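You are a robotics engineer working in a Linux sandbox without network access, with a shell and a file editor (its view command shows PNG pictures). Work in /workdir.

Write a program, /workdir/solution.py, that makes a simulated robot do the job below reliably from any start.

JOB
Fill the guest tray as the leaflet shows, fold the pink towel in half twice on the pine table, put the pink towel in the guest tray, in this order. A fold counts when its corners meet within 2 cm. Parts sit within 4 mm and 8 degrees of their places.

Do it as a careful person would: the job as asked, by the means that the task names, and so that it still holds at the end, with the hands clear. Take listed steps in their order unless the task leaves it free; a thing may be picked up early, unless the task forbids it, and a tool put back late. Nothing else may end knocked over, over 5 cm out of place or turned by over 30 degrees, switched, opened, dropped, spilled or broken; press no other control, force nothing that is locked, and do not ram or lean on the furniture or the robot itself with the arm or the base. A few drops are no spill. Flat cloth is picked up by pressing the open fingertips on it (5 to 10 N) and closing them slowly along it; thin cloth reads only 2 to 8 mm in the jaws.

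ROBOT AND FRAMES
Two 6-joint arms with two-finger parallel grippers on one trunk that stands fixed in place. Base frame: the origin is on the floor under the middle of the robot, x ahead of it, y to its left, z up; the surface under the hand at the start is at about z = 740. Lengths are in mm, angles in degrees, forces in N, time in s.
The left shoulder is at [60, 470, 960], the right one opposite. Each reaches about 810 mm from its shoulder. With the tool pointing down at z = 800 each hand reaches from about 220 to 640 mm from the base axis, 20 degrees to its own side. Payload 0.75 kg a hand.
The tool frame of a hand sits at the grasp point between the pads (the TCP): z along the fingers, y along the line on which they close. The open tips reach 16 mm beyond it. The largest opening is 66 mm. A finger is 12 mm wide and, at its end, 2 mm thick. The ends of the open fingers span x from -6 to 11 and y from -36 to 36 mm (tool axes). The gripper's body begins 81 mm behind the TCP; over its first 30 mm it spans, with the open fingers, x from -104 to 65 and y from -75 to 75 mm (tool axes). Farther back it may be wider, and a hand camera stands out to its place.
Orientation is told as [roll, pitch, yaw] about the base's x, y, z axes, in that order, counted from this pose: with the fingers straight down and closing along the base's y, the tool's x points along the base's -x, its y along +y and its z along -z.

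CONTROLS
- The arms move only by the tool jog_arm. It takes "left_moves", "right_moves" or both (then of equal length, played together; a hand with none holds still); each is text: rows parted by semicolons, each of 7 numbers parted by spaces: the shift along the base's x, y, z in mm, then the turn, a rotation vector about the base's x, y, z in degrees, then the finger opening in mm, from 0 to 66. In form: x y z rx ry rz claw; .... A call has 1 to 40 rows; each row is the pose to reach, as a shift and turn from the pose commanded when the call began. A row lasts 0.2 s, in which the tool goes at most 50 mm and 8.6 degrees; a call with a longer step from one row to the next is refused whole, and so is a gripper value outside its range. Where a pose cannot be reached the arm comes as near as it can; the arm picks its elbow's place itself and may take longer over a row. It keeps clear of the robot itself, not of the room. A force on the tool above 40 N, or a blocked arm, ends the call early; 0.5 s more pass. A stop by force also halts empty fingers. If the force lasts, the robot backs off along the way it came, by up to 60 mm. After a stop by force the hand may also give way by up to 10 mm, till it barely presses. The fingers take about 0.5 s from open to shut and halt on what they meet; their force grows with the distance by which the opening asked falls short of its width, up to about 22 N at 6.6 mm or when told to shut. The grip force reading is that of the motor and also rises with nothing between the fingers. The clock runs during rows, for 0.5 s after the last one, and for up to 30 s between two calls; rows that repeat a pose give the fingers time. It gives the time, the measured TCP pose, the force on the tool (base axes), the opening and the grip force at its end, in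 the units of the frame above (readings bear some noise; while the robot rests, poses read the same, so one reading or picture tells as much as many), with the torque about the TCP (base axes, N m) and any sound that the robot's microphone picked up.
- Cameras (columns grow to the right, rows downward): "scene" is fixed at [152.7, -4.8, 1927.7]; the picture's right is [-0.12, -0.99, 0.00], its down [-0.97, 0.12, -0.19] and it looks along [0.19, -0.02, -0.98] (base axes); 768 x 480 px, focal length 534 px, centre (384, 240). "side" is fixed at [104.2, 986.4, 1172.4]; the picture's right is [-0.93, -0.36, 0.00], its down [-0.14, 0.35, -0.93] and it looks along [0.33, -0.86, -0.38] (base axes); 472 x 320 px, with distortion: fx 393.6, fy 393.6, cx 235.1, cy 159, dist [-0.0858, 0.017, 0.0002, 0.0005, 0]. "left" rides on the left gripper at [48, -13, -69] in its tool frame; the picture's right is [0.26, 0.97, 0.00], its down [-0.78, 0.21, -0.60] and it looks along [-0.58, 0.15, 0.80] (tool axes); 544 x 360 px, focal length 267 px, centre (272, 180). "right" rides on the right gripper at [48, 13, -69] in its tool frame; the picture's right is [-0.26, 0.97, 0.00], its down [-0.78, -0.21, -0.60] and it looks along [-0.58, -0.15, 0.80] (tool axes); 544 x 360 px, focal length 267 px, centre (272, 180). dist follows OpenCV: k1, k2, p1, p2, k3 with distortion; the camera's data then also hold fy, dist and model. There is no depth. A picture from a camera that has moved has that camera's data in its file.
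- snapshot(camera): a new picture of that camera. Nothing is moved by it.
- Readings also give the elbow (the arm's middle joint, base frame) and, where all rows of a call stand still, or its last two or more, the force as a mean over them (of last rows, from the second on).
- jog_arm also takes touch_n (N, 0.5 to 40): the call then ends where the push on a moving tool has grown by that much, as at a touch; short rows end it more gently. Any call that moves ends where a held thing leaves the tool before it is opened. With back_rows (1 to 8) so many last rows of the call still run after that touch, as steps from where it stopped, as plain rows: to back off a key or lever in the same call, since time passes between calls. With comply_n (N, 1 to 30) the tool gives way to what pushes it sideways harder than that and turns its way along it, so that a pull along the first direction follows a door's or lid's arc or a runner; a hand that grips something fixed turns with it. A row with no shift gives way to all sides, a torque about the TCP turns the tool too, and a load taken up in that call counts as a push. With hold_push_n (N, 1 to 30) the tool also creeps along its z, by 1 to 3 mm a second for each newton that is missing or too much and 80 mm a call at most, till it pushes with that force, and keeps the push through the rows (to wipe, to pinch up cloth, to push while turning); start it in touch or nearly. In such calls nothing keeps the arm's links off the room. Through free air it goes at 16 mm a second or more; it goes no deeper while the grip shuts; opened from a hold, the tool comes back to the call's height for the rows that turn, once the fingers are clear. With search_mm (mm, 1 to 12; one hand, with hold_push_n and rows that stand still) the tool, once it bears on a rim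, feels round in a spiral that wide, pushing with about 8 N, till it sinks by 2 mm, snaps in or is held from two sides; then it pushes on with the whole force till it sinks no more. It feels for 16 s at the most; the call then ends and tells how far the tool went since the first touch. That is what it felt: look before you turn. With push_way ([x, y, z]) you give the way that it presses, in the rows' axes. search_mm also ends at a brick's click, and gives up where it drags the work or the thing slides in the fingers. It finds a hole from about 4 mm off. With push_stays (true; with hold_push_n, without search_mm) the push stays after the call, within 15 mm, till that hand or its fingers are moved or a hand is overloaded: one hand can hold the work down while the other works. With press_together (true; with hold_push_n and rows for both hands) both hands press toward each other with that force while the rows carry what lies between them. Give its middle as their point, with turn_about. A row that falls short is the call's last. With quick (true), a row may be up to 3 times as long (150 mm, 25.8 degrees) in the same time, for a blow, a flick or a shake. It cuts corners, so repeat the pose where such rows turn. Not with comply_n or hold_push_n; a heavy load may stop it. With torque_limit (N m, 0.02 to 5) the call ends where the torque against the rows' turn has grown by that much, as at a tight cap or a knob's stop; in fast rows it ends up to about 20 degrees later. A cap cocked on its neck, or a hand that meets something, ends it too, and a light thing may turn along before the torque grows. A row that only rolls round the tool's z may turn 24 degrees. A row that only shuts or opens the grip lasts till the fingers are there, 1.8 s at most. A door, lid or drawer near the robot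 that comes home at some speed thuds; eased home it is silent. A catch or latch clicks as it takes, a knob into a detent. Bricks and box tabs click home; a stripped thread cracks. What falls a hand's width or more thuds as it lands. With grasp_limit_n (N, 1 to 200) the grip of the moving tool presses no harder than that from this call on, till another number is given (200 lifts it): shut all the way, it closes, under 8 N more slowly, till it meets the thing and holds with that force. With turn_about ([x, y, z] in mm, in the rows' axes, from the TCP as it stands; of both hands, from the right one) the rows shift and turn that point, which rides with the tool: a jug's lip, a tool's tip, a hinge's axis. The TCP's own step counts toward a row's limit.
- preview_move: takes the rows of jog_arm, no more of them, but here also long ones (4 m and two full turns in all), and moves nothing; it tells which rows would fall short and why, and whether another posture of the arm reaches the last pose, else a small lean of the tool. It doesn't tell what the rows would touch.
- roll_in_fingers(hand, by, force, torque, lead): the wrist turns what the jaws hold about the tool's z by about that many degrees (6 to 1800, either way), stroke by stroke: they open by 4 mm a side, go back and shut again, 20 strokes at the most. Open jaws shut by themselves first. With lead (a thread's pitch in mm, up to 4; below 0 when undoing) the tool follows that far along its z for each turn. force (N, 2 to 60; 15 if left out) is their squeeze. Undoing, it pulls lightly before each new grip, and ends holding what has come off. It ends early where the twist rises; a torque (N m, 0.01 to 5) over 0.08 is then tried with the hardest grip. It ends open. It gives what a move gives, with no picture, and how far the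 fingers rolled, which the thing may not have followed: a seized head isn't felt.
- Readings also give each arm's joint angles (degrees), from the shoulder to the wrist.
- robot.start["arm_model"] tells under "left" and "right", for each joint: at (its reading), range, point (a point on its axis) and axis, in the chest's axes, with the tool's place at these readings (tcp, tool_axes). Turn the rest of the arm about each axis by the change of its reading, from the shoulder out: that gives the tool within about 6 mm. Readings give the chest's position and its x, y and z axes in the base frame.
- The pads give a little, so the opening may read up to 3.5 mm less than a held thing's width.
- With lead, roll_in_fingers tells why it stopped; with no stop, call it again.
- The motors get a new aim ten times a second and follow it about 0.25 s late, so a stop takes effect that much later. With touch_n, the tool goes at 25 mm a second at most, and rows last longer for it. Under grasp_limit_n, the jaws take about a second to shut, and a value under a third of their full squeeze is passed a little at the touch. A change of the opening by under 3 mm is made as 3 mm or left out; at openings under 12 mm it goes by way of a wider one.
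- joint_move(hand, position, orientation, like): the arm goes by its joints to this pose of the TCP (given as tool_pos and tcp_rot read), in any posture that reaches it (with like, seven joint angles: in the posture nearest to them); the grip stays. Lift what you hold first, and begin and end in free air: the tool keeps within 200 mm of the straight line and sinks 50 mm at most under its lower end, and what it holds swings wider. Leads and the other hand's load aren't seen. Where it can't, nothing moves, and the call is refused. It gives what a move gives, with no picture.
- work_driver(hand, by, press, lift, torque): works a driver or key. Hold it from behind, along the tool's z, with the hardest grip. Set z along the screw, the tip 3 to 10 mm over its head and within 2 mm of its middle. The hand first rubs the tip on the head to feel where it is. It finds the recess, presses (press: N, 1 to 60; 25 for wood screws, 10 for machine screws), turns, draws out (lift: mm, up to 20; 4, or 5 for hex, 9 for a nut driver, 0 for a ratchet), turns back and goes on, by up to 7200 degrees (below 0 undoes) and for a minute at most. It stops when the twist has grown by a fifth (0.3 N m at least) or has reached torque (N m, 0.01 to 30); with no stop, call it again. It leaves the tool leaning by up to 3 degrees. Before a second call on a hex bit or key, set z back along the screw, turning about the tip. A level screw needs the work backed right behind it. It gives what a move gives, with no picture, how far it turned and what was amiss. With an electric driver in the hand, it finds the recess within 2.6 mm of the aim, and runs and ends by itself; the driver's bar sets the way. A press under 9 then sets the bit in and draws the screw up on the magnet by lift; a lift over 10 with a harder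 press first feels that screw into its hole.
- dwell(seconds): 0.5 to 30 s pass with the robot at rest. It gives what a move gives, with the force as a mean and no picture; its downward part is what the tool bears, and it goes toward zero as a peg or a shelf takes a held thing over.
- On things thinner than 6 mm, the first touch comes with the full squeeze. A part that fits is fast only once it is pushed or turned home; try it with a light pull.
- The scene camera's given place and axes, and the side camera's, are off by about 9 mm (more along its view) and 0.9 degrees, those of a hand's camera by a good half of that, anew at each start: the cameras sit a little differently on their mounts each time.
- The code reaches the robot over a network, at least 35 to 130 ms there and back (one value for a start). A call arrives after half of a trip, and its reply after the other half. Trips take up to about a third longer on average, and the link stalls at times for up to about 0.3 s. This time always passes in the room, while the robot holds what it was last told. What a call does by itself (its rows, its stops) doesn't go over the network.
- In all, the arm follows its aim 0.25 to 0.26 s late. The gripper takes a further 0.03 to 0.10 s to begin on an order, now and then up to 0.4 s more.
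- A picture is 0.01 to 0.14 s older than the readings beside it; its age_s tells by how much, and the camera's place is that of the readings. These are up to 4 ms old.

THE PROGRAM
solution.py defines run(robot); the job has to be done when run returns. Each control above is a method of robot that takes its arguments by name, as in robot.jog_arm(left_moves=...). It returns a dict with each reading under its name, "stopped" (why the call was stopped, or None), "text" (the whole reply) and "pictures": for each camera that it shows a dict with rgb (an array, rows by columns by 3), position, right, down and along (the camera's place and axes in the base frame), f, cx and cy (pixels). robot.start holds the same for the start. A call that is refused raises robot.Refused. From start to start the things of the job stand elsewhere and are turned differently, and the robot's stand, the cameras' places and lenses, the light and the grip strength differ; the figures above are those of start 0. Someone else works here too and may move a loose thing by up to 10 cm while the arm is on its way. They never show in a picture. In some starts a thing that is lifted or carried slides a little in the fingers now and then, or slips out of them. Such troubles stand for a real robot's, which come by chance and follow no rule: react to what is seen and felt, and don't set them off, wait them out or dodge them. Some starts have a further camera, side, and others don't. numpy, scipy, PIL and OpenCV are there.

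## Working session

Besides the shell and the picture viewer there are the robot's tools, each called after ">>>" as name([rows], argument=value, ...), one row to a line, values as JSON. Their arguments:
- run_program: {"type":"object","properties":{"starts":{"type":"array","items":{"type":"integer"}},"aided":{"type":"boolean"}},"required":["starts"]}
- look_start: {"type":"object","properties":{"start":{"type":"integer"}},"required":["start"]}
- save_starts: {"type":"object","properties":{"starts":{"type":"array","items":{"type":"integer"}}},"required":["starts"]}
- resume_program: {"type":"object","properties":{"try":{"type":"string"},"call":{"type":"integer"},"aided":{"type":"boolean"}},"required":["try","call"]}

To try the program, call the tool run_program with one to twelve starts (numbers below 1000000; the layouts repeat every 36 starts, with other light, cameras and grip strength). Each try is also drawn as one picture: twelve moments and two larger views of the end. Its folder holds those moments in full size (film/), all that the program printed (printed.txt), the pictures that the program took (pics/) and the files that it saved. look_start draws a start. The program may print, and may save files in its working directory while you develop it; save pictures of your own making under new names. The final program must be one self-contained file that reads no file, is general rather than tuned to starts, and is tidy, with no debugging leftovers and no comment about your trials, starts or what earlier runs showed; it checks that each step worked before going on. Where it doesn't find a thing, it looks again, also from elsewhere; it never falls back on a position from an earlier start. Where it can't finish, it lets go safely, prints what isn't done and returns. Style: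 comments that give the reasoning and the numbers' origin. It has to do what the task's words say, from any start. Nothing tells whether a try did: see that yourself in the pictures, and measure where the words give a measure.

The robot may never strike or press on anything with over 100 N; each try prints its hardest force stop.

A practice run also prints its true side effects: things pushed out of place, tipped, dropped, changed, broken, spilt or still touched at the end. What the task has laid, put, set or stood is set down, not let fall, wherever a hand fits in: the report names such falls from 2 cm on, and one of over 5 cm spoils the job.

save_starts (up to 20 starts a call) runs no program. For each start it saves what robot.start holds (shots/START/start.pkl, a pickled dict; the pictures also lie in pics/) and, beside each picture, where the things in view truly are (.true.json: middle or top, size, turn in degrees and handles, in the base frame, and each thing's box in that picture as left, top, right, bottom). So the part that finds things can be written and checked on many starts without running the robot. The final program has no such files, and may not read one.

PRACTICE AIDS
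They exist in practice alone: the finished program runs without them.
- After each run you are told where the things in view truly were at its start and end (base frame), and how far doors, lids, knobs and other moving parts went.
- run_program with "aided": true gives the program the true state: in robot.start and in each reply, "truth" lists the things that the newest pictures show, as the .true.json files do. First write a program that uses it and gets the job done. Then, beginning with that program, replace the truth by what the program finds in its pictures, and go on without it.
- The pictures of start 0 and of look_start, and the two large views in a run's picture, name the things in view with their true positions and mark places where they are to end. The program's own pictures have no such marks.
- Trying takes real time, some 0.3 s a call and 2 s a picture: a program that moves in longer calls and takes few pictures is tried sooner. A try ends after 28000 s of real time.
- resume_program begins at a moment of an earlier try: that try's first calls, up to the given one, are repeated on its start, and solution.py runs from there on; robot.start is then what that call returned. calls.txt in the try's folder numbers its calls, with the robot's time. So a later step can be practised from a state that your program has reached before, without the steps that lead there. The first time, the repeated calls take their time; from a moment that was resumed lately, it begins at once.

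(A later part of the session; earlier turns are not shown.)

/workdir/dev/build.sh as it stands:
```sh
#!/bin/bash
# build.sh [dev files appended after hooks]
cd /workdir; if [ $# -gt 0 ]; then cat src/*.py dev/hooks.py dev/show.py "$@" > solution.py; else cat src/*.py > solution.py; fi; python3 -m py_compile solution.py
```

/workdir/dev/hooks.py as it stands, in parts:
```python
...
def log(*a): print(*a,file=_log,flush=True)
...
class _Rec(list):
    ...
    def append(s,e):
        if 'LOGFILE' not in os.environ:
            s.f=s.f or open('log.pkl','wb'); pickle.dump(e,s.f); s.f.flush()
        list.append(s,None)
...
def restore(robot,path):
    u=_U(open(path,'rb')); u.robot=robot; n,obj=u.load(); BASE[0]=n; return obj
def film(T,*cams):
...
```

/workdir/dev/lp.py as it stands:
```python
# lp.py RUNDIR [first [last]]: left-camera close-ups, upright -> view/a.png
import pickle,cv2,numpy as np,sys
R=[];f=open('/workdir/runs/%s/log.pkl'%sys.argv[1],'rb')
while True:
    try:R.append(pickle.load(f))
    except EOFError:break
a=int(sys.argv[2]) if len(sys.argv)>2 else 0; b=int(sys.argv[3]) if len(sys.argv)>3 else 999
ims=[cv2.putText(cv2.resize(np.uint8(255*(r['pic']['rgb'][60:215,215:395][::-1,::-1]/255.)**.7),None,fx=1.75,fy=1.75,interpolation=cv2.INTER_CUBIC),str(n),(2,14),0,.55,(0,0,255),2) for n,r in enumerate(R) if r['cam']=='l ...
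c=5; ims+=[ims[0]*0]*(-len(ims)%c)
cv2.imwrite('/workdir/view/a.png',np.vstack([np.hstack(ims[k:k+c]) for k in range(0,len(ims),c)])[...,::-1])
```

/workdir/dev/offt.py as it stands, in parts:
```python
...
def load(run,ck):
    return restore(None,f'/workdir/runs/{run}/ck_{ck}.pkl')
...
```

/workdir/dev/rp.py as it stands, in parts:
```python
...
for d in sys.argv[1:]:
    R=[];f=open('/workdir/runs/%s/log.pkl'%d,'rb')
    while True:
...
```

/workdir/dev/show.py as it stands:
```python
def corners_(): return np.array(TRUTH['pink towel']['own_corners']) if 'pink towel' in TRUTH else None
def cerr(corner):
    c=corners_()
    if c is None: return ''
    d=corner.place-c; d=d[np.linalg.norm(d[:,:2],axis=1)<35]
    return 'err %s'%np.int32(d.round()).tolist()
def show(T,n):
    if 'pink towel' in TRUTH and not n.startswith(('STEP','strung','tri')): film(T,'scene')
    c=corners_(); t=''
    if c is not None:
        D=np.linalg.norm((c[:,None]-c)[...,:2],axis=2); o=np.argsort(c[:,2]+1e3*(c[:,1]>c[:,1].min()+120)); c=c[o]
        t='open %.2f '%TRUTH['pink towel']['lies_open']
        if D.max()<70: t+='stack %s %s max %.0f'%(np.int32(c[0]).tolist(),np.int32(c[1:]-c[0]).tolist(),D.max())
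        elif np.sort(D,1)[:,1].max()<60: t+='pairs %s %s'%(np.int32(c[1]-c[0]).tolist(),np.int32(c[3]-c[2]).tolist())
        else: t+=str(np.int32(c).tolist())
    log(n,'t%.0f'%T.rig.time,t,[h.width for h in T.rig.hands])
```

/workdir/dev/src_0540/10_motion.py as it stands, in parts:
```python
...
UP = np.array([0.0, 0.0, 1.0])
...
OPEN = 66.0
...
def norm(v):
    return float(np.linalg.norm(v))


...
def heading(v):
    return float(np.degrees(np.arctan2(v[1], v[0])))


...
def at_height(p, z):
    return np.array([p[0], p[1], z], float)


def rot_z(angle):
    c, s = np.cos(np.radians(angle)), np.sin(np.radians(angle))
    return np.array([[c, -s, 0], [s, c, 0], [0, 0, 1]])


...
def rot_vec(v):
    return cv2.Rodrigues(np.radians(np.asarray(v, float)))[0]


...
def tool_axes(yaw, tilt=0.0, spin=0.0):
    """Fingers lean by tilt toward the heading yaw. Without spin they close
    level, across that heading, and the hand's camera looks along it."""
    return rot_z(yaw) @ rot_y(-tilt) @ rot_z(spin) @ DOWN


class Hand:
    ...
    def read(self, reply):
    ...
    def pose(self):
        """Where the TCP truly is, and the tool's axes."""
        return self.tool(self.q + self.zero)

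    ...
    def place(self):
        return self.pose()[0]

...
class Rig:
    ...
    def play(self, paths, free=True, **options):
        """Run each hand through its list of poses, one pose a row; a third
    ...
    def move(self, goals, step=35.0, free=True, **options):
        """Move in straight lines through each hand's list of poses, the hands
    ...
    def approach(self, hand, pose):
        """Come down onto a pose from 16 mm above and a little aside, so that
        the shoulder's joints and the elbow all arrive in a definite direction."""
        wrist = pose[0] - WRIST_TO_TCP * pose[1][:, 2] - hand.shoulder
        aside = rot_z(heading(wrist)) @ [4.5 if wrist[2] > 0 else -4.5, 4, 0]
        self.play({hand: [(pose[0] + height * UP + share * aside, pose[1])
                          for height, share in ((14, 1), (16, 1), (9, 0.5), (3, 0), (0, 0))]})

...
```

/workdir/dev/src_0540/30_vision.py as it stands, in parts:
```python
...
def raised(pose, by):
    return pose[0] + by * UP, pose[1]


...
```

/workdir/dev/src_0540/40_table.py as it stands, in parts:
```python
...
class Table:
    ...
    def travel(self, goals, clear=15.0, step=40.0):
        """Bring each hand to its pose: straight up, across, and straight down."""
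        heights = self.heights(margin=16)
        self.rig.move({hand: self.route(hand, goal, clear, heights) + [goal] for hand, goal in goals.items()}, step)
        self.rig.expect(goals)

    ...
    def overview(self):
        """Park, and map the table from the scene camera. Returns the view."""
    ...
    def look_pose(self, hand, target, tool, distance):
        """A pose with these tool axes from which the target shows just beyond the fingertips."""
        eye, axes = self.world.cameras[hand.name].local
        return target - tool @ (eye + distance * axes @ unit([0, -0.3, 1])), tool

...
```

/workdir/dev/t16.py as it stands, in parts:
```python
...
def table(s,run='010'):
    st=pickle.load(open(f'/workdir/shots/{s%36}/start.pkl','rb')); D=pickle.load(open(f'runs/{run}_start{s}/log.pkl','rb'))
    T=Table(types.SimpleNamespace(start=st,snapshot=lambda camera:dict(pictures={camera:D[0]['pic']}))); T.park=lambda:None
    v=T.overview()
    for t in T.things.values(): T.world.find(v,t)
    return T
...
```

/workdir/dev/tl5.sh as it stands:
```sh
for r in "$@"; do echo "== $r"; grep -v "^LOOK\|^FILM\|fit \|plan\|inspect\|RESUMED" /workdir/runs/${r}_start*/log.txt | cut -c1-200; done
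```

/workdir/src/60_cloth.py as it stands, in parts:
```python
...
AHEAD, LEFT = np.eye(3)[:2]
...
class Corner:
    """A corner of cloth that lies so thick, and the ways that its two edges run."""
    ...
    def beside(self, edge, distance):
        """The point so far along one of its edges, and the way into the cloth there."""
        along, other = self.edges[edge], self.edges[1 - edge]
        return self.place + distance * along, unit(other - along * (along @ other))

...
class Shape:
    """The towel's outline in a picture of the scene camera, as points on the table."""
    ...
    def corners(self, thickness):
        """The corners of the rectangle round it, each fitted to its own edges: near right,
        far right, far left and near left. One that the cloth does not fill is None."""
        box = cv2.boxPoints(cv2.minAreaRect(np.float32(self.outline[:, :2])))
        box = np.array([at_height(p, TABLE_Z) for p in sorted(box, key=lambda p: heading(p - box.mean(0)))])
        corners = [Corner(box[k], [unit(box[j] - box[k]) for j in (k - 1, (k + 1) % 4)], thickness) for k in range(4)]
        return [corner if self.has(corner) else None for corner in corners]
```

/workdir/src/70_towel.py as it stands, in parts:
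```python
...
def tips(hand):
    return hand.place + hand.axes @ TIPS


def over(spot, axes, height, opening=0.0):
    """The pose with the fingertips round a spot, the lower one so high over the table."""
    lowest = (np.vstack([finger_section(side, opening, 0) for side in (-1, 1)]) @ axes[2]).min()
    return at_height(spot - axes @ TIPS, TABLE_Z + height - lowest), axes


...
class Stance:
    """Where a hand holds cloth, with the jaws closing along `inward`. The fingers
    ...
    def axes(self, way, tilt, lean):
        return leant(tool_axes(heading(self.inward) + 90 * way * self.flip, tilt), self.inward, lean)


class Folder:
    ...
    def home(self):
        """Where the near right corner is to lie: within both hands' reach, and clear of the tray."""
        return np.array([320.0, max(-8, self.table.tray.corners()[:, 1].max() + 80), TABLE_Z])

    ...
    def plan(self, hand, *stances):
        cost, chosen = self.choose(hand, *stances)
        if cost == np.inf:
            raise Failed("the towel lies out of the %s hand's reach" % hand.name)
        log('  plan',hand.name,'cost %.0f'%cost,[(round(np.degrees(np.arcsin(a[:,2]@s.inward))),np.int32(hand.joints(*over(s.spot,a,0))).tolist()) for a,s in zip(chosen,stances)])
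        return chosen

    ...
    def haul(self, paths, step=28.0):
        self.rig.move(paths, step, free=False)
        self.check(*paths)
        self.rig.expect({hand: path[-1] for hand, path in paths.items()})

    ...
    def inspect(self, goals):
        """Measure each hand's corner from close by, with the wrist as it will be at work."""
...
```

View /workdir/view/a.png

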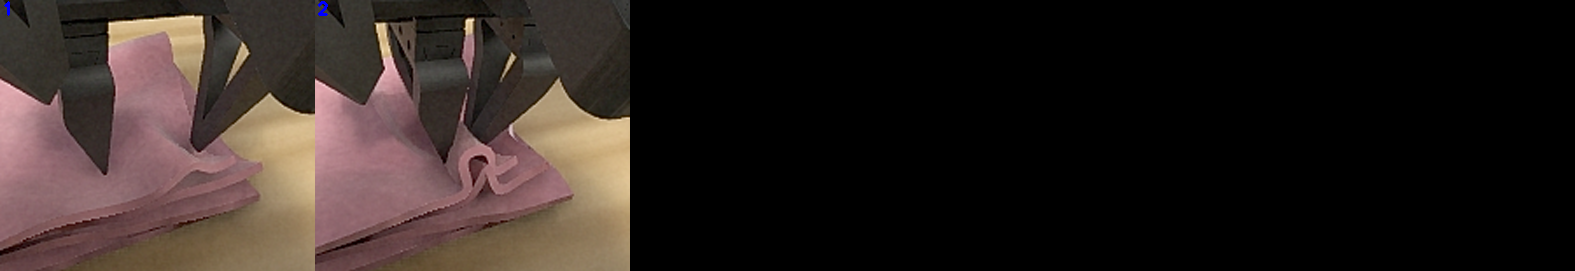

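```bash
cd /workdir
cat > dev/sc4.py <<'E'
i_=lambda v:np.int32(np.round(v)).tolist()
ORDER=[]
def stack():
    c=corners_()
    if not ORDER: ORDER.extend(np.argsort(c[:,2]))
    c=c[ORDER]; return '%s %s max %.0f'%(i_(c[0]-[0,0,740]),i_(c[1:]-c[0]),np.linalg.norm((c[:,None]-c)[...,:2],axis=2).max())
def spread_(): c=corners_(); return np.linalg.norm((c[:,None]-c)[...,:2],axis=2).max()
def cycle(F,c,lean=24,E=32,aside=55,drop=0,follow=0,off=None,watch=False,Hh=33):
    T,rig=F.table,F.rig; H,L=rig.right,rig.left
    def st():
        edge,inward=c.beside(1,aside); edge=edge+8*inward
        return edge,inward,Stance(edge+E*inward,inward,(lean,),height=Hh),Stance(edge+16*inward,inward,(lean,),opening=OPEN)
    F.mishaps=1; F.inspect({H:(c,F.plan(H,*st()[2:])[0])}); F.mishaps=0
    edge,inward=st()[:2]; a=F.plan(H,*st()[2:])[0]; s0=stack()
    d=(corners_()[ORDER[0]]-edge)@inward-3
    if off is not None: edge=edge+(d+off)*inward; d=-off
    log('TRIAL',dict(lean=lean,E=E,aside=aside,drop=drop,follow=follow,Hh=Hh),'rim at %.0f'%d,'turn %.0f'%(heading(inward)-90),s0)
    P=lambda edge,rows,dz:[(*over(edge+(e+abs(a[:,1]@inward)*w/2)*inward,a,h+dz,w),w) for e,h,w in rows]
    low=P(edge,[(-20,1,66)]*5+[(e,1,66) for e in (-13,-6,1,7,12,12)],0)
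    T.travel({H:(*raised(low[0],45),66),**({L:(*T.look_pose(L,c.place+25*inward+15*UP,tool_axes(-42,27),210),OPEN)} if watch else {})},20); rig.approach(H,raised(low[0],3))
    rig.play({H:low},False,hold_push_n=3,push_way=[0,0,-1]); dz=H.place[2]-low[-1][0][2]+1
    def where():
        s=np.sign(H.axes[:,1]@inward); p=tips(H)-s*H.axes[:,1]*H.width/2-edge
        return 'e %.0f h %.1f w %.1f'%(p@inward,p[2]-dz,H.width)
    if watch: film(T,'left')
    log('  pushed',where(),'dz %.1f'%dz)
    rows=[(13,10,60),(14,20,54),(17,28,46),(22,Hh-1,38),((22+E)/2,Hh-drop/2,30),(E-2,Hh-drop,22),(E-1,Hh-drop,13),(E,Hh-drop,4),(E,Hh-drop,0),(E,Hh-drop,0)]
    if watch: rig.play({H:P(edge,rows[:3],dz)},False); film(T,'left'); log('  risen',where())
    rig.play({H:P(edge,rows[3*watch:],dz)},False); film(T,'left' if watch else 'right'); log('  closed',where(),stack())
    start=tips(H); spot=at_height(edge+E*inward,740)
    F.haul({H:[over(start+25*inward,a,90)]},20); film(T,'right'); w1=H.width; log('  lifted',w1,stack())
    c1=corners_()[ORDER]; caught=c1[:,2].min()>762
    if caught:
        b=rot_z(90-heading(inward))@a; a,inward=b,LEFT; spot=np.array([F.home[0]+aside,F.home[1]+6+E,740])
        F.haul({H:[over(start+100*inward,a,245),over(spot+[30,-60,0],rot_z(-70)@a,255),over(spot+165*inward,a,250)]},22)
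        rig.robot.dwell(seconds=1); film(T,'scene'); log('  hang',H.width,stack())
        rig.play({H:[over(spot+x*inward,a,z+Hh) for x,z in ((120,163),(75,118),(45,83),(25,58))]},False,quick=True)
    F.haul({H:[over(spot+x*inward,a,z+Hh-drop+dz) for x,z in ((5,20),(0,0))]},20); log('  laid',H.width)
    if watch: film(T,'left')
    rig.play({H:P(spot-E*inward,rows[-4:0:-1]+[(8,10,60),(0,5,62)]*follow,dz)},False)
    if watch: film(T,'left')
    rig.move({H:[(H.place-18*inward+6*UP,H.axes),(H.place-30*inward+60*UP,H.axes)]},12,free=False)
    p=at_height(corners_()[ORDER[0]]*0+spot-E*inward-aside*rot_z(-90)@inward,752)
    T.travel({H:(*T.look_pose(H,p+15*(AHEAD+LEFT),tool_axes(55,0),170),OPEN)},20); film(T,'right'); log('  end','caught' if caught else 'MISSED',stack())
def packet(F):
    c=Shape(F.table.overview()).corners(24)[0]
    if c is None:
        p=corners_(); c=Corner(at_height([p[:,0].min()-3,p[:,1].min()-3],740),[LEFT,AHEAD],24)
    return c
E
cat > dev/exp29.py <<'E'
@guarded
def run(robot):
    F=restore(robot,'/workdir/runs/047_start29/ck_packet.pkl'); T=F.table; T.side=False
    for k in (dict(off=0),dict(off=-6),dict(off=7)):
        cycle(F,packet(F),watch=True,**k)
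        if spread_()>45: break
E
sed -n 1,171p src/40_table.py; dev/build.sh dev/sc4.py dev/exp29.py
```

```text
# --------------------------------------------------------------------------
# The table: what stands on it, and how the hands get about above it
# --------------------------------------------------------------------------

CELL = 4.0
CORNER = np.array([120.0, -800.0])       # of the map, whose rows run along x
GROUND = np.stack(np.meshgrid(CORNER[0] + CELL * np.arange(200), CORNER[1] + CELL * np.arange(400), [TABLE_Z],
                              indexing="ij"), -1)[:, :, 0]
HEAP_HEIGHT, LEAFLET_HEIGHT = 65.0, 270.0


def cells(points):
    """The map's (row, column) under each point."""
    return tuple(np.clip(((points[..., :2] - CORNER) / CELL).round().astype(int), 0, np.array(GROUND.shape[:2]) - 1).T)


def hull_mask(rows, columns):
    mask = np.zeros(GROUND.shape[:2], np.uint8)
    return cv2.fillConvexPoly(mask, cv2.convexHull(np.stack([columns, rows], 1).astype(np.int32)), 1) > 0


def gripper_points(hand, width):
    """Points all over the gripper, in tool axes: the fingers, the underside
    of the body as the robot's description gives it, and the camera."""
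    fingers = [finger_section(side, width, back) for side in (-1, 1) for back in (0, 8, 16, 25, 35, 50, 65, 80, 97)]
    body = [[x, y, -81] for x in np.linspace(-104, 65, 12) for y in np.linspace(-75, 75, 11) if abs(y) < 35 or abs(x) < 45]
    camera = np.array(list(itertools.product((-16, 0, 16), repeat=3))) + [54, -14 * hand.side, -74]
    return np.vstack(fingers + [body, camera, ring(-120, 55)[::2], ring(-160, 50)[::2]])


class Table:
    """Keeps a map of heights and moves the hands clear of it."""

    def __init__(self, robot):
        self.rig = Rig(robot)
        self.world = World(self.rig)
        self.things = self.world.things
        self.tray = self.things["guest tray"]
        self.top = self.towel = self.leaflet = np.zeros(GROUND.shape[:2], bool)

    def heights(self, without=(), margin=8.0, heap=HEAP_HEIGHT):
        """The height of what is in the way at each cell, widened by a margin."""
        heights = np.maximum(self.towel * heap, self.leaflet * LEAFLET_HEIGHT)
        for thing in self.things.values():
            if thing.local is not None and thing not in without and not thing.holder:
                own = hull_mask(*cells(thing.corners())) * (thing.corners()[:, 2].max() - TABLE_Z)
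                for middle, half in (BOARD, TOWEL_BAY) if thing is self.tray else ():
                    own[hull_mask(*cells((ring(0, *half, 1) + middle) @ thing.local[1].T + thing.place))] = middle[2]
                heights = np.maximum(heights, own)
        size = 2 * int(margin / CELL) + 1
        return TABLE_Z + cv2.dilate(heights, cv2.getStructuringElement(cv2.MORPH_ELLIPSE, (size, size)))

    def bulk(self, hand):
        """The gripper and what it holds, as points in tool axes."""
        held = [thing.solid @ thing.local[1].T + thing.local[0] for thing in self.things.values() if thing.holder is hand]
        return np.vstack([gripper_points(hand, hand.width)] + held)

    @staticmethod
    def clearance(points, pose, heights):
        points = points @ pose[1].T + pose[0]
        return (points[:, 2] - heights[cells(points)]).min()

    def route(self, hand, goal, clear, heights):
        """Three poses on one level that lead to over the goal. The level is as
        low as is safe, and a load goes round tall things, so that it falls least if it slips."""
        points, start = self.bulk(hand), hand.pose()
        half = hand.between(start, goal, 0.5)

        def through(via):
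            poses = [blend(a, b, t) for a, b in ((start, via), (via, goal)) for t in np.linspace(0, 1, 25)]
            level = max(pose[0][2] + clear - self.clearance(points, pose, heights) for pose in poses)
            poses = [raised(pose, max(0, level - pose[0][2])) for pose in poses]
            awkward = sum(not hand.can_pass(*pose) for pose in poses[2:-2:3])
            return level + 0.1 * (norm(via[0] - start[0]) + norm(goal[0] - via[0])) + 1000 * awkward, [poses[0], poses[25], poses[-1]]

        routes = [through(half)]
        if routes[0][0] > 1500 or any(thing.holder is hand for thing in self.things.values()):
            spots = GROUND[::10, ::10][ndimage.binary_erosion(self.top, iterations=8)[::10, ::10]] + (half[0][2] - TABLE_Z) * UP
            routes += [through((spot, half[1])) for spot in spots
                       if norm(spot - half[0]) < 0.6 * norm(goal[0] - start[0]) and hand.can_reach(spot, half[1])]
        return min(routes, key=lambda route: route[0])[1]

    def travel(self, goals, clear=15.0, step=40.0):
        """Bring each hand to its pose: straight up, across, and straight down."""
        heights = self.heights(margin=16)
        self.rig.move({hand: self.route(hand, goal, clear, heights) + [goal] for hand, goal in goals.items()}, step)
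        self.rig.expect(goals)

    def park(self, *hands):
        """Beside the shoulders, where the arms hide nothing from the scene camera."""
        goals = {hand: (np.array([230, 630 * hand.side, 1020.0]), tool_axes(20 * hand.side))
                 for hand in hands or self.rig.hands}
        away = {hand: goal for hand, goal in goals.items() if norm(hand.place - goal[0]) > 40}
        if away:
            heights = self.heights(margin=16)
            self.rig.move({hand: self.route(hand, goal, 40, heights) + [goal] for hand, goal in away.items()}, 48)
        for hand, goal in goals.items():
            if not hand.in_step or norm(hand.place - goal[0]) > 40 or abs(hand.q[3]) > 90:
                self.rig.jump(hand, *goal)

    def overview(self):
        """Park, and map the table from the scene camera. Returns the view."""
        self.park()
        view = self.world.look("scene")
        uv = view.project(GROUND)
        wood, pink, white = ((sample(view.likeness(colour), uv) > 0.5) & view.within(uv, 0) for colour in ("wood", "pink", "white"))
        self.top = hull_mask(*np.nonzero(blobs(ndimage.binary_opening(wood, iterations=3))[0]))
        self.towel = np.any(blobs(ndimage.binary_opening(pink, iterations=2), 100) + [np.zeros_like(pink)], axis=0)
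        self.world.heap = hull_mask(*np.nonzero(self.towel)) if self.towel.any() else self.towel
        # The leaflet is the one white thing on the table of over 100 square centimetres.
        sheets = blobs(ndimage.binary_opening(white & ndimage.binary_erosion(self.top, iterations=3)), 10000 / CELL ** 2)
        self.leaflet = hull_mask(*np.nonzero(sheets[0])) if sheets else np.zeros_like(white)
        return view

    def look_pose(self, hand, target, tool, distance):
        """A pose with these tool axes from which the target shows just beyond the fingertips."""
        eye, axes = self.world.cameras[hand.name].local
        return target - tool @ (eye + distance * axes @ unit([0, -0.3, 1])), tool

    def follow(self, view, thing, near=None):
        """Fit a thing where it was, or else find it where it has got to. To the
        scene camera a bottle is 14 px wide, so its colour in the old place will do."""
        if thing.local is not None and (self.world.fit(view, thing) or not view.hand and view.shows(thing)):
            return True
        return self.world.find(view, thing, near)

    def tour(self, first=None):
        """Views of the hands' cameras from all over the table, beginning at a place."""
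        spots = [np.array([x, y, TABLE_Z]) for y in range(-500, 501, 250) for x in (400, 640)]
        if first is not None:
            spots = [first] + sorted(spots, key=lambda spot: norm(spot - first))
        for spot in spots:
            hand = self.rig.left if spot[1] > 0 else self.rig.right
            self.park(*(other for other in self.rig.hands if other is not hand))
            self.travel({hand: self.look_pose(hand, spot, tool_axes(hand.bearing(spot), 10), 340)}, 50)
            yield self.world.look(hand.name)

    def search(self, thing):
        if not any(self.follow(view, thing) for view in self.tour(thing.local and thing.place)):
            raise Failed("the %s is not to be seen" % thing.name)

    def survey(self):
        """Find the things, then let each hand look at them from several sides,
        which tells the filter the arm's errors."""
        rig, world = self.rig, self.world
        for hand in rig.hands:
            rig.jump(hand, at_height(hand.place, max(hand.place[2], 1020)), hand.axes)
        view = self.overview()
        for thing in self.things.values():
            world.find(view, thing)
        for thing in (self.tray, self.things["tumbler"]):
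            if thing.local is None:
                self.search(thing)
        parts = [thing.place for thing in self.things.values() if thing is not self.tray and thing.local is not None]
        targets = {rig.left: np.mean(parts, axis=0), rig.right: self.tray.place}
        with_fingers = set()
        for turn, tilt, distance in ((0, 0, 360), (55, 12, 340), (10, -18, 300), (-55, 10, 340), (-10, 32, 330)):
            poses = {hand: self.look_pose(hand, target, tool_axes(hand.bearing(target) + turn * hand.side, tilt), distance)
                     for hand, target in targets.items()}
            self.travel(poses, 50)
            for hand in rig.hands:
                view = world.look(hand.name)
                if hand not in with_fingers and world.find_fingers(view):
                    with_fingers.add(hand)
                for thing in self.things.values():
                    if thing.local is not None:
                        world.fit(view, thing, least=0.35)
        if len(with_fingers) < 2:
            raise Failed("a hand's camera does not show its fingers")
```

>>> resume_program(try="047_start29", call=475, aided=true)

```text
start 29: the program ran to its end; ended at 792 s after 24 calls; force stops 0; side effects: none; picture: runs/065_start29/film.png
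truly, at the start (base frame, mm): soap dish middle [442.0, 399.0, 750.0], turned -50.0 degrees; guest soap middle [653.0, 260.0, 752.0], turned 67.0 degrees; tumbler middle [552.0, 171.0, 784.0], turned 143.0 degrees; guest lotion middle [301.0, 148.0, 780.0], turned 109.0 degrees; guest shampoo middle [532.0, 280.0, 780.0], turned 28.0 degrees; pink towel middle [470.0, 4.0, 760.0], its own corners [[352.0, 36.0, 743.0], [432.0, -59.0, 743.0], [567.0, -128.0, 744.0], [370.0, 14.0, 764.0]], 28% lying open; pine table top [615.0, -100.0, 740.0], turned -90.0 degrees; guest tray top [445.0, -338.0, 745.0], turned -90.0 degrees
truly, at the end (base frame, mm): soap dish middle [367.0, -481.0, 755.0], turned 90.0 degrees; guest soap middle [365.0, -483.0, 761.0], turned 90.0 degrees; tumbler middle [536.0, -481.0, 789.0], turned 16.0 degrees; guest lotion middle [459.0, -460.0, 784.0], turned -36.0 degrees; guest shampoo middle [458.0, -503.0, 784.0], turned -71.0 degrees; pink towel middle [377.0, 105.0, 753.0], its own corners [[274.0, 48.0, 744.0], [309.0, 3.0, 743.0], [318.0, 0.0, 753.0], [315.0, 14.0, 763.0]], 28% lying open; pine table top [615.0, -100.0, 740.0], turned -90.0 degrees; guest tray top [445.0, -338.0, 745.0], turned -90.0 degrees; guest tray middle [445.0, -385.0, 752.0], turned -90.0 degrees
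```

```bash
cd /workdir; dev/tl5.sh 065; python3 dev/lp.py 065_start29
```

```text
== 065
TRIAL {'lean': 24, 'E': 32, 'aside': 55, 'drop': 0, 'follow': 0, 'Hh': 33} rim at 0 turn 1 [323, 0, 3] [[-7, -2, 5], [1, -8, 13], [8, 2, 21]] max 16
  pushed e 9 h 0.6 w 66.0 dz 1.6
  risen e 23 h 29.8 w 45.8
  closed e 36 h 34.7 w 9.0 [319, 21, 29] [[-6, -1, 9], [3, 15, 35], [9, 29, 39]] max 34
  lifted 9.0 [316, 52, 84] [[-7, -1, 11], [3, 15, 35], [6, 26, 36]] max 30
  hang 8.8 [325, 193, 229] [[-7, 0, 2], [-4, 7, 32], [1, 19, 39]] max 21
  laid 7.3
  end caught [274, 48, 4] [[35, -45, -1], [44, -48, 9], [41, -34, 19]] max 65
```

View /workdir/view/a.png

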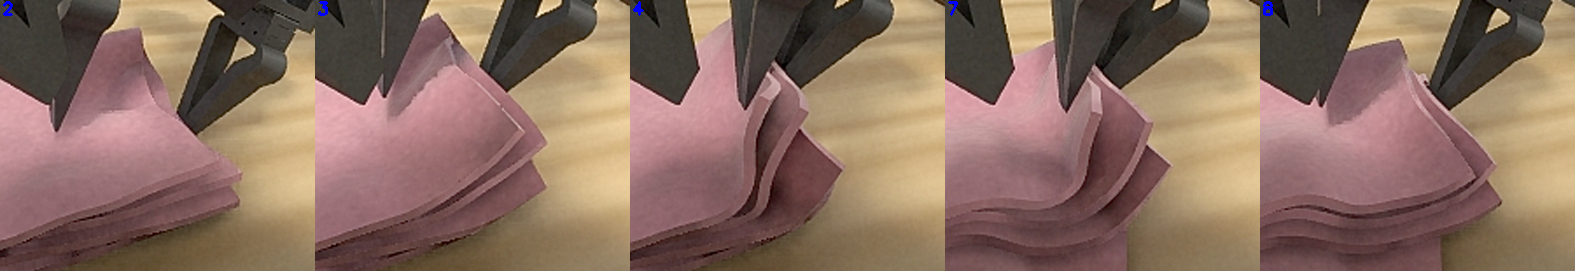

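```bash
cd /workdir; python3 - <<'E'
s=open('dev/sc4.py').read()
s=s.replace("watch=False,Hh=33):","watch=False,Hh=33,N=200,peek=False,push=12):")
s=s.replace("rig.play({H:P(edge,rows[3*watch:],dz)},False);","rig.play({H:P(edge,rows[3*watch:],dz)},False,grasp_limit_n=N);")
s=s.replace("follow=follow,Hh=Hh)","follow=follow,Hh=Hh,N=N,push=push)")
s=s.replace("(-13,-6,1,7,12,12)]","(-13,-6,0,push/2,push,push)]")
s=s.replace("""        F.haul({H:[over(start+100*inward,a,245),over(spot+[30,-60,0],rot_z(-70)@a,255),over(spot+165*inward,a,250)]},22)
""","""        if peek:
            rig.move({L:[raised(L.pose(),120),(np.array([250,330,1050.]),L.axes)]})
            F.haul({H:[over(start+100*inward,a,245),over(spot+[60,-60,0],rot_z(-110)@a,255)]},22)
            rig.move({L:[T.look_pose(L,tips(H),tool_axes(-50,45),230)]}); film(T,'left'); log('  peek',H.width,i_(tips(H)),stack())
            rig.play({H:[raised(H.pose(),z) for z in ([25]*2+[-15]*2)*3+[0]]},False,quick=True); rig.robot.dwell(seconds=3); film(T,'left'); log('  shaken',H.width,stack())
            rig.move({L:[(np.array([250,400,1050.]),L.axes)]}); F.haul({H:[over(spot+165*inward,a,250)]},22)
        else: F.haul({H:[over(start+100*inward,a,245),over(spot+[30,-60,0],rot_z(-70)@a,255),over(spot+165*inward,a,250)]},22)
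""")
s=s.replace("[(8,10,60),(0,5,62)]*follow,dz)},False)","[(8,10,60),(0,5,62)]*follow,dz)},False,grasp_limit_n=200)")
open('dev/sc4.py','w').write(s)
E
cat > dev/exp29.py <<'E'
@guarded
def run(robot):
    F=restore(robot,'/workdir/runs/047_start29/ck_packet.pkl'); T=F.table; T.side=False
    for k in (dict(off=0,N=6),dict(off=0,N=3),dict(off=0)):
        cycle(F,packet(F),peek=True,**k)
        if spread_()>45: break
E
dev/build.sh dev/sc4.py dev/exp29.py
cat > dev/lq.py <<'E'
# lq.py RUNDIR cam [scale cols]: whole pictures of a hand camera, upright -> view/a.png
import pickle,cv2,numpy as np,sys
R=[];f=open('/workdir/runs/%s/log.pkl'%sys.argv[1],'rb')
while True:
    try:R.append(pickle.load(f))
    except EOFError:break
k=float(sys.argv[3]) if len(sys.argv)>3 else 2; c=int(sys.argv[4]) if len(sys.argv)>4 else 3
ims=[cv2.putText(cv2.resize(np.uint8(255*(r['pic']['rgb'][10:210,150:410][::-1,::-1]/255.)**.7),None,fx=k,fy=k,interpolation=cv2.INTER_CUBIC),str(n),(2,14),0,.55,(0,0,255),2) for n,r in enumerate(R) if r['cam']==sys.argv[2]]
ims+=[ims[0]*0]*(-len(ims)%c)
cv2.imwrite('/workdir/view/a.png',np.vstack([np.hstack(ims[k:k+c]) for k in range(0,len(ims),c)])[...,::-1])
E
```

```text
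(no output)
```

>>> resume_program(try="047_start29", call=475, aided=true)

```text
start 29: the program ran to its end; ended at 808 s after 27 calls; force stops 0; side effects: none; picture: runs/066_start29/film.png
truly, at the start (base frame, mm): soap dish middle [442.0, 399.0, 750.0], turned -50.0 degrees; guest soap middle [653.0, 260.0, 752.0], turned 67.0 degrees; tumbler middle [552.0, 171.0, 784.0], turned 143.0 degrees; guest lotion middle [301.0, 148.0, 780.0], turned 109.0 degrees; guest shampoo middle [532.0, 280.0, 780.0], turned 28.0 degrees; pink towel middle [470.0, 4.0, 760.0], its own corners [[352.0, 36.0, 743.0], [432.0, -59.0, 743.0], [567.0, -128.0, 744.0], [370.0, 14.0, 764.0]], 28% lying open; pine table top [615.0, -100.0, 740.0], turned -90.0 degrees; guest tray top [445.0, -338.0, 745.0], turned -90.0 degrees
truly, at the end (base frame, mm): soap dish middle [367.0, -481.0, 755.0], turned 90.0 degrees; guest soap middle [365.0, -483.0, 761.0], turned 90.0 degrees; tumbler middle [536.0, -481.0, 789.0], turned 16.0 degrees; guest lotion middle [459.0, -460.0, 784.0], turned -36.0 degrees; guest shampoo middle [458.0, -503.0, 784.0], turned -71.0 degrees; pink towel middle [387.0, 126.0, 756.0], its own corners [[291.0, 142.0, 744.0], [317.0, 18.0, 743.0], [323.0, 16.0, 749.0], [322.0, 21.0, 755.0]], 26% lying open; pine table top [615.0, -100.0, 740.0], turned -90.0 degrees; guest tray top [445.0, -338.0, 745.0], turned -90.0 degrees; guest tray middle [445.0, -385.0, 752.0], turned -90.0 degrees
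```

```bash
cd /workdir; dev/tl5.sh 066; python3 dev/lq.py 066_start29 left
```

```text
== 066
TRIAL {'lean': 24, 'E': 32, 'aside': 55, 'drop': 0, 'follow': 0, 'Hh': 33, 'N': 6, 'push': 12} rim at 0 turn 1 [323, 0, 3] [[-7, -2, 5], [1, -8, 13], [8, 2, 21]] max 16
  pushed e 10 h 0.6 w 66.0 dz 1.6
  closed e 24 h 29.8 w 30.1 [321, 14, 24] [[-6, -1, 9], [5, 5, 30], [6, 14, 30]] max 19
  lifted 11.5 [318, 52, 85] [[-6, 1, 9], [3, 17, 30], [9, 25, 33]] max 28
  peek 8.4 [433, -27, 1002] [424, 50, 90] [[-4, -14, 176], [10, -26, 193], [25, -34, 196]] max 42
  shaken 8.4 [419, 51, 82] [[-4, -14, 176], [11, -26, 194], [26, -34, 197]] max 43
  hang 8.4 [308, 206, 69] [[9, -4, 172], [15, -6, 186], [21, 6, 198]] max 22
  laid 8.2
  end caught [291, 142, 4] [[26, -124, -1], [32, -126, 5], [31, -121, 11]] max 130
```

View /workdir/view/a.png

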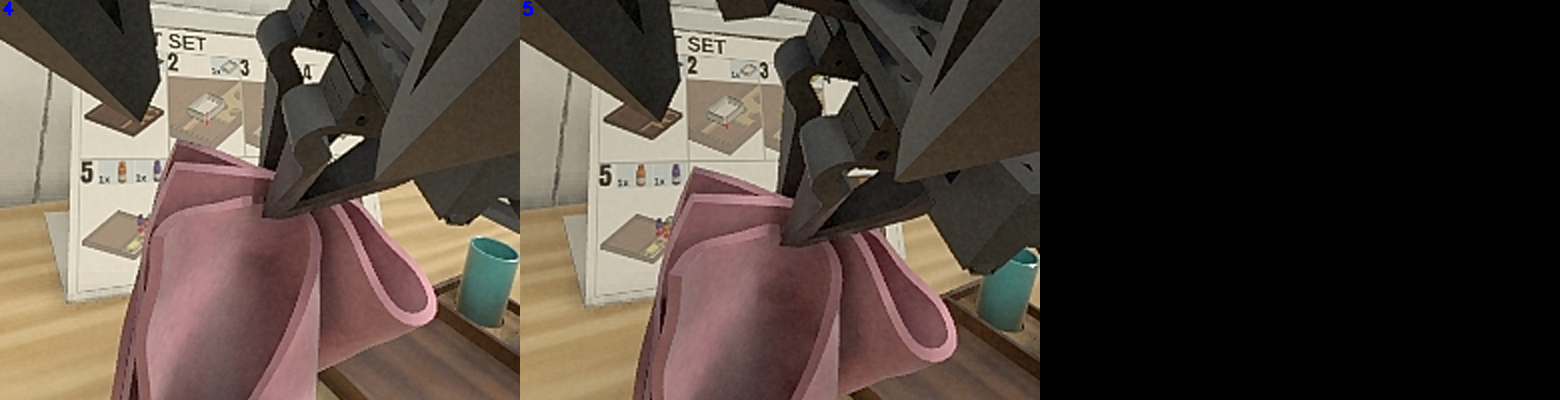

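```bash
cd /workdir
sed -n '1,/^def spread_/p' dev/sc4.py > dev/sc5.py; sed -n '/^def packet/,$p' dev/sc4.py >> dev/sc5.py
cat >> dev/sc5.py <<'E'
def variant(): return int(os.getcwd().split('/')[-1].split('_')[0])
# rows: e, h, opening, lateral (toward the crease), extra tilt
VAR=dict(
 slice=dict(lean=20,low=(10,30,0),rows=[(11,10,60,30,0),(13,20,54,30,0),(17,27,48,30,0),(24,30,44,30,0),(26,26,44,22,0),(27,21,44,14,0),(27,16,44,6,0),(27,13,44,0,0),(29,13,34,0,0),(31,15,24,0,0),(33,17,14,0,0),(34,18,5,0,0),(34,18,0,0,0),(34,18,0,0,0)],
    back=[(33,20,10),(30,22,22),(25,22,36),(16,20,48),(8,12,56)]),
 slice2=dict(lean=20,low=(10,-20,0),rows=[(11,10,60,-20,0),(13,20,54,-20,0),(17,27,48,-20,0),(22,28,44,-20,0),(24,24,44,-5,0),(25,20,44,10,0),(26,17,44,25,0),(26,14,44,12,0),(26,12,44,0,0),(28,13,34,0,0),(31,15,24,0,0),(33,17,14,0,0),(34,18,5,0,0),(34,18,0,0,0),(34,18,0,0,0)],
    back=[(33,20,10),(30,22,22),(25,22,36),(16,20,48),(8,12,56)]),
 rock=dict(lean=22,low=(10,0,34),rows=[(11,10,60,0,34),(13,20,54,0,34),(17,27,48,0,30),(20,28,46,0,22),(22,28,44,0,14),(24,27,42,0,7),(26,26,38,0,0),(29,26,28,0,0),(31,26,16,0,0),(33,26,5,0,0),(33,26,0,0,0),(33,26,0,0,0)],
    back=[(32,27,10),(29,28,22),(24,27,36),(16,22,48),(8,12,56)]),
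)
def cycle(F,c,name,aside=55,off=None,watch=False,peek=False):
    T,rig=F.table,F.rig; H,L=rig.right,rig.left; V=VAR[name]; lean=V['lean']; rows=V['rows']; E,Hh=rows[-1][:2]
    def st():
        edge,inward=c.beside(1,aside); edge=edge+8*inward
        return edge,inward,Stance(edge+E*inward,inward,(lean,),height=Hh),Stance(edge+16*inward,inward,(lean,),opening=OPEN)
    F.mishaps=1; F.inspect({H:(c,F.plan(H,*st()[2:])[0])}); F.mishaps=0
    edge,inward=st()[:2]; a=F.plan(H,*st()[2:])[0]; s0=stack()
    d=(corners_()[ORDER[0]]-edge)@inward-3
    if off is not None: edge=edge+(d+off)*inward; d=-off
    log('TRIAL',name,aside,'rim at %.0f'%d,'turn %.0f'%(heading(inward)-90),s0)
    def P(edge,rows,dz):
        out=[]
        for e,h,w,*m in rows:
            x,t=m or (0,0); b=rot_vec(-t*a[:,1]*np.sign(a[:,1]@inward))@a
            out.append((*over(edge+x*np.cross(inward,UP)+(e+abs(b[:,1]@inward)*w/2)*inward,b,h+dz,w),w))
        return out
    push,x,t=V['low']; low=P(edge,[(e,1,66,x,t) for e in [-20]*5+[-13,-6,0,push/2,push,push]],0)
    T.travel({H:(*raised(low[0],45),66),**({L:(*T.look_pose(L,c.place+25*inward+15*UP,tool_axes(-42,27),210),OPEN)} if watch else {})},20); rig.approach(H,raised(low[0],3))
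    rig.play({H:low},False,hold_push_n=3,push_way=[0,0,-1]); dz=H.place[2]-low[-1][0][2]+1
    def where():
        s=np.sign(H.axes[:,1]@inward); p=tips(H)-s*H.axes[:,1]*H.width/2-edge
        return 'e %.0f h %.1f w %.1f'%(p@inward,p[2]-dz,H.width)
    log('  pushed',where(),'dz %.1f'%dz)
    k=0
    if watch:
        for n in (4,len(rows)-6): rig.play({H:P(edge,rows[k:n],dz)},False); film(T,'left'); log('  ',rows[n-1],where(),stack()); k=n
    rig.play({H:P(edge,rows[k:],dz)},False); film(T,'left' if watch else 'right'); log('  closed',where(),stack())
    start=tips(H); spot=at_height(edge+E*inward,740)
    F.haul({H:[over(start+25*inward,a,90)]},20); film(T,'right'); w1=H.width; log('  lifted',w1,stack())
    c1=corners_()[ORDER]; caught=c1[:,2].min()>762
    if caught:
        b=rot_z(90-heading(inward))@a; a,inward=b,LEFT; spot=np.array([F.home[0]+aside,F.home[1]+6+E,740])
        if peek:
            rig.move({L:[raised(L.pose(),120),(np.array([250,330,1050.]),L.axes)]})
            F.haul({H:[over(start+100*inward,a,245),over(spot+[60,-60,0],rot_z(-110)@a,255)]},22)
            rig.move({L:[T.look_pose(L,tips(H),tool_axes(-50,45),230)]}); film(T,'left'); log('  peek',H.width,i_(tips(H)),stack())
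            rig.play({H:[raised(H.pose(),z) for z in ([25]*2+[-15]*2)*3+[0]]},False,quick=True); rig.robot.dwell(seconds=2); log('  shaken',H.width)
            rig.move({L:[(np.array([250,400,1050.]),L.axes)]}); F.haul({H:[over(spot+165*inward,a,250)]},22)
        else: F.haul({H:[over(start+100*inward,a,245),over(spot+[30,-60,0],rot_z(-70)@a,255),over(spot+165*inward,a,250)]},22)
        rig.robot.dwell(seconds=1); film(T,'scene'); log('  hang',H.width,stack())
        rig.play({H:[over(spot+x*inward,a,z+33) for x,z in ((120,163),(75,118),(45,83),(25,58))]},False,quick=True)
    F.haul({H:[over(spot+x*inward,a,z+Hh+dz) for x,z in ((5,20),(0,0))]},20); log('  laid',H.width)
    rig.play({H:P(spot-E*inward,V['back'],dz)},False)
    rig.move({H:[(H.place-18*inward+6*UP,H.axes),(H.place-30*inward+60*UP,H.axes)]},12,free=False)
    p=at_height(spot-E*inward-aside*rot_z(-90)@inward,752)
    T.travel({H:(*T.look_pose(H,p+15*(AHEAD+LEFT),tool_axes(55,0),170),OPEN)},20); film(T,'right'); log('  end','caught' if caught else 'MISSED',stack())
E
cat > dev/exp29.py <<'E'
@guarded
def run(robot):
    F=restore(robot,'/workdir/runs/047_start29/ck_packet.pkl'); T=F.table; T.side=False
    for name in ((('slice','slice2'),('rock','rock'))[variant()%2==0]):
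        cycle(F,packet(F),name,off=0,peek=True,watch=True)
        if spread_()>45: break
E
dev/build.sh dev/sc5.py dev/exp29.py
```

```text
(no output)
```

>>> resume_program(try="047_start29", call=475, aided=true)

```text
start 29: the program ran to its end; ended at 875 s after 62 calls; force stops 0; side effects: none; picture: runs/067_start29/film.png
truly, at the start (base frame, mm): soap dish middle [442.0, 399.0, 750.0], turned -50.0 degrees; guest soap middle [653.0, 260.0, 752.0], turned 67.0 degrees; tumbler middle [552.0, 171.0, 784.0], turned 143.0 degrees; guest lotion middle [301.0, 148.0, 780.0], turned 109.0 degrees; guest shampoo middle [532.0, 280.0, 780.0], turned 28.0 degrees; pink towel middle [470.0, 4.0, 760.0], its own corners [[352.0, 36.0, 743.0], [432.0, -59.0, 743.0], [567.0, -128.0, 744.0], [370.0, 14.0, 764.0]], 28% lying open; pine table top [615.0, -100.0, 740.0], turned -90.0 degrees; guest tray top [445.0, -338.0, 745.0], turned -90.0 degrees
truly, at the end (base frame, mm): soap dish middle [367.0, -481.0, 755.0], turned 90.0 degrees; guest soap middle [365.0, -483.0, 761.0], turned 90.0 degrees; tumbler middle [536.0, -481.0, 789.0], turned 16.0 degrees; guest lotion middle [459.0, -460.0, 784.0], turned -36.0 degrees; guest shampoo middle [458.0, -503.0, 784.0], turned -71.0 degrees; pink towel middle [389.0, 109.0, 755.0], its own corners [[332.0, -12.0, 749.0], [346.0, 9.0, 751.0], [356.0, 3.0, 763.0], [355.0, 8.0, 773.0]], 27% lying open; pine table top [615.0, -100.0, 740.0], turned -90.0 degrees; guest tray top [445.0, -338.0, 745.0], turned -90.0 degrees; guest tray middle [445.0, -385.0, 752.0], turned -90.0 degrees
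```

>>> resume_program(try="047_start29", call=475, aided=true)

```text
start 29: the program ran to its end; ended at 819 s after 40 calls; force stops 0; side effects: none; picture: runs/068_start29/film.png
truly, at the start (base frame, mm): soap dish middle [442.0, 399.0, 750.0], turned -50.0 degrees; guest soap middle [653.0, 260.0, 752.0], turned 67.0 degrees; tumbler middle [552.0, 171.0, 784.0], turned 143.0 degrees; guest lotion middle [301.0, 148.0, 780.0], turned 109.0 degrees; guest shampoo middle [532.0, 280.0, 780.0], turned 28.0 degrees; pink towel middle [470.0, 4.0, 760.0], its own corners [[352.0, 36.0, 743.0], [432.0, -59.0, 743.0], [567.0, -128.0, 744.0], [370.0, 14.0, 764.0]], 28% lying open; pine table top [615.0, -100.0, 740.0], turned -90.0 degrees; guest tray top [445.0, -338.0, 745.0], turned -90.0 degrees
truly, at the end (base frame, mm): soap dish middle [367.0, -481.0, 755.0], turned 90.0 degrees; guest soap middle [365.0, -483.0, 761.0], turned 90.0 degrees; tumbler middle [536.0, -481.0, 789.0], turned 16.0 degrees; guest lotion middle [459.0, -460.0, 784.0], turned -36.0 degrees; guest shampoo middle [458.0, -503.0, 784.0], turned -71.0 degrees; pink towel middle [386.0, 114.0, 752.0], its own corners [[311.0, 21.0, 743.0], [310.0, 16.0, 749.0], [318.0, 10.0, 755.0], [315.0, 20.0, 763.0]], 26% lying open; pine table top [615.0, -100.0, 740.0], turned -90.0 degrees; guest tray top [445.0, -338.0, 745.0], turned -90.0 degrees; guest tray middle [445.0, -385.0, 752.0], turned -90.0 degrees
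```

```bash
cd /workdir; dev/tl5.sh 067 068; python3 dev/lq.py 067_start29 left 1.5 4; cp view/a.png view/b.png; python3 dev/lq.py 068_start29 left 1.5 4; python3 -c "
import cv2,numpy as np
cv2.imwrite('view/a.png',np.vstack([cv2.imread('view/b.png'),cv2.imread('view/a.png')]))"
```

```text
== 067
TRIAL slice 55 rim at 0 turn 1 [323, 0, 3] [[-7, -2, 5], [1, -8, 13], [8, 2, 21]] max 16
  pushed e 9 h 0.6 w 66.0 dz 1.3
   (24, 30, 44, 30, 0) e 25 h 28.4 w 44.2 [328, 2, 8] [[-6, -1, 5], [3, -4, 20], [3, 6, 22]] max 11
   (27, 13, 44, 0, 0) e 32 h 17.2 w 44.2 [310, 11, 3] [[-4, -2, 5], [2, -6, 18], [3, 5, 21]] max 11
  closed e 35 h 21.2 w 8.5 [305, 11, 4] [[-4, -2, 5], [0, -3, 23], [1, 10, 31]] max 13
  lifted 8.5 [315, 24, 57] [[-6, -1, 5], [-11, 10, 40], [-14, 31, 52]] max 34
  peek 8.2 [432, -24, 991] [398, 51, 238] [[7, 3, -9], [33, 2, 29], [45, -5, 28]] max 45
  shaken 8.2
  hang 8.1 [321, 166, 213] [[-3, 21, -16], [-8, 27, 5], [-12, 42, 18]] max 44
  laid 6.8
  end caught [264, 34, 4] [[29, -14, 5], [36, -21, 11], [38, -10, 17]] max 42
TRIAL slice2 55 rim at 0 turn -25 [264, 34, 4] [[29, -14, 5], [36, -21, 11], [38, -10, 17]] max 42
  pushed e 9 h 0.5 w 66.0 dz 2.0
   (22, 28, 44, -20, 0) e 23 h 25.6 w 43.0 [275, 52, 36] [[21, 0, -6], [32, 0, 5], [36, 5, 2]] max 36
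   (26, 12, 44, 0, 0) e 29 h 11.1 w 43.0 [294, 50, 41] [[13, 0, -11], [22, 1, -2], [23, 7, -2]] max 24
  closed e 35 h 21.7 w 8.4 [290, 49, 48] [[14, 0, -11], [21, 0, -2], [23, 2, 0]] max 23
  lifted 8.2 [302, 73, 111] [[14, -2, -10], [21, -3, 0], [23, 0, 1]] max 23
  peek 8.1 [437, -27, 992] [422, 15, 271] [[13, -8, -9], [16, -17, 4], [15, -24, 6]] max 28
  shaken 8.1
  hang 8.1 [338, 189, 242] [[10, 12, 2], [15, 9, 13], [18, 6, 17]] max 19
  laid 8.1
  end caught [332, -12, 9] [[14, 21, 2], [24, 15, 14], [23, 20, 24]] max 30
== 068
TRIAL rock 55 rim at 0 turn 1 [323, 0, 3] [[-7, -2, 5], [1, -8, 13], [8, 2, 21]] max 16
  pushed e 9 h 3.2 w 65.8 dz 2.4
   (20, 28, 46, 0, 22) e 23 h 33.5 w 45.0 [319, 11, 4] [[-4, 0, 21], [5, 5, 42], [6, 13, 43]] max 16
   (24, 27, 42, 0, 7) e 25 h 23.8 w 42.0 [319, 11, 4] [[-4, -1, 16], [5, 2, 35], [5, 10, 37]] max 14
  closed e 31 h 28.3 w 8.2 [318, 9, 4] [[-2, 2, 22], [8, 6, 42], [5, 17, 50]] max 18
  lifted 8.2 [317, 8, 4] [[0, 30, 81], [7, 41, 104], [7, 51, 112]] max 51
  laid 8.2
  end MISSED [316, 9, 3] [[-2, -4, 6], [5, -9, 12], [2, 0, 20]] max 10
TRIAL rock 55 rim at 0 turn 1 [316, 9, 3] [[-2, -4, 6], [5, -9, 12], [2, 0, 20]] max 10
  pushed e 9 h 3.1 w 66.0 dz 2.5
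   (20, 28, 46, 0, 22) e 24 h 31.3 w 45.0 [315, 22, 4] [[-2, 0, 20], [7, 3, 42], [3, 10, 45]] max 11
   (24, 27, 42, 0, 7) e 27 h 27.9 w 42.1 [315, 22, 4] [[-2, 1, 22], [9, 5, 43], [5, 13, 47]] max 14
  closed e 33 h 31.2 w 6.5 [314, 21, 4] [[-1, 6, 31], [12, 9, 48], [9, 18, 54]] max 20
  lifted 6.5 [311, 20, 5] [[5, 28, 79], [14, 38, 99], [13, 51, 107]] max 53
  laid 6.5
  end MISSED [311, 21, 3] [[-1, -5, 6], [7, -11, 12], [4, -1, 20]] max 13
```

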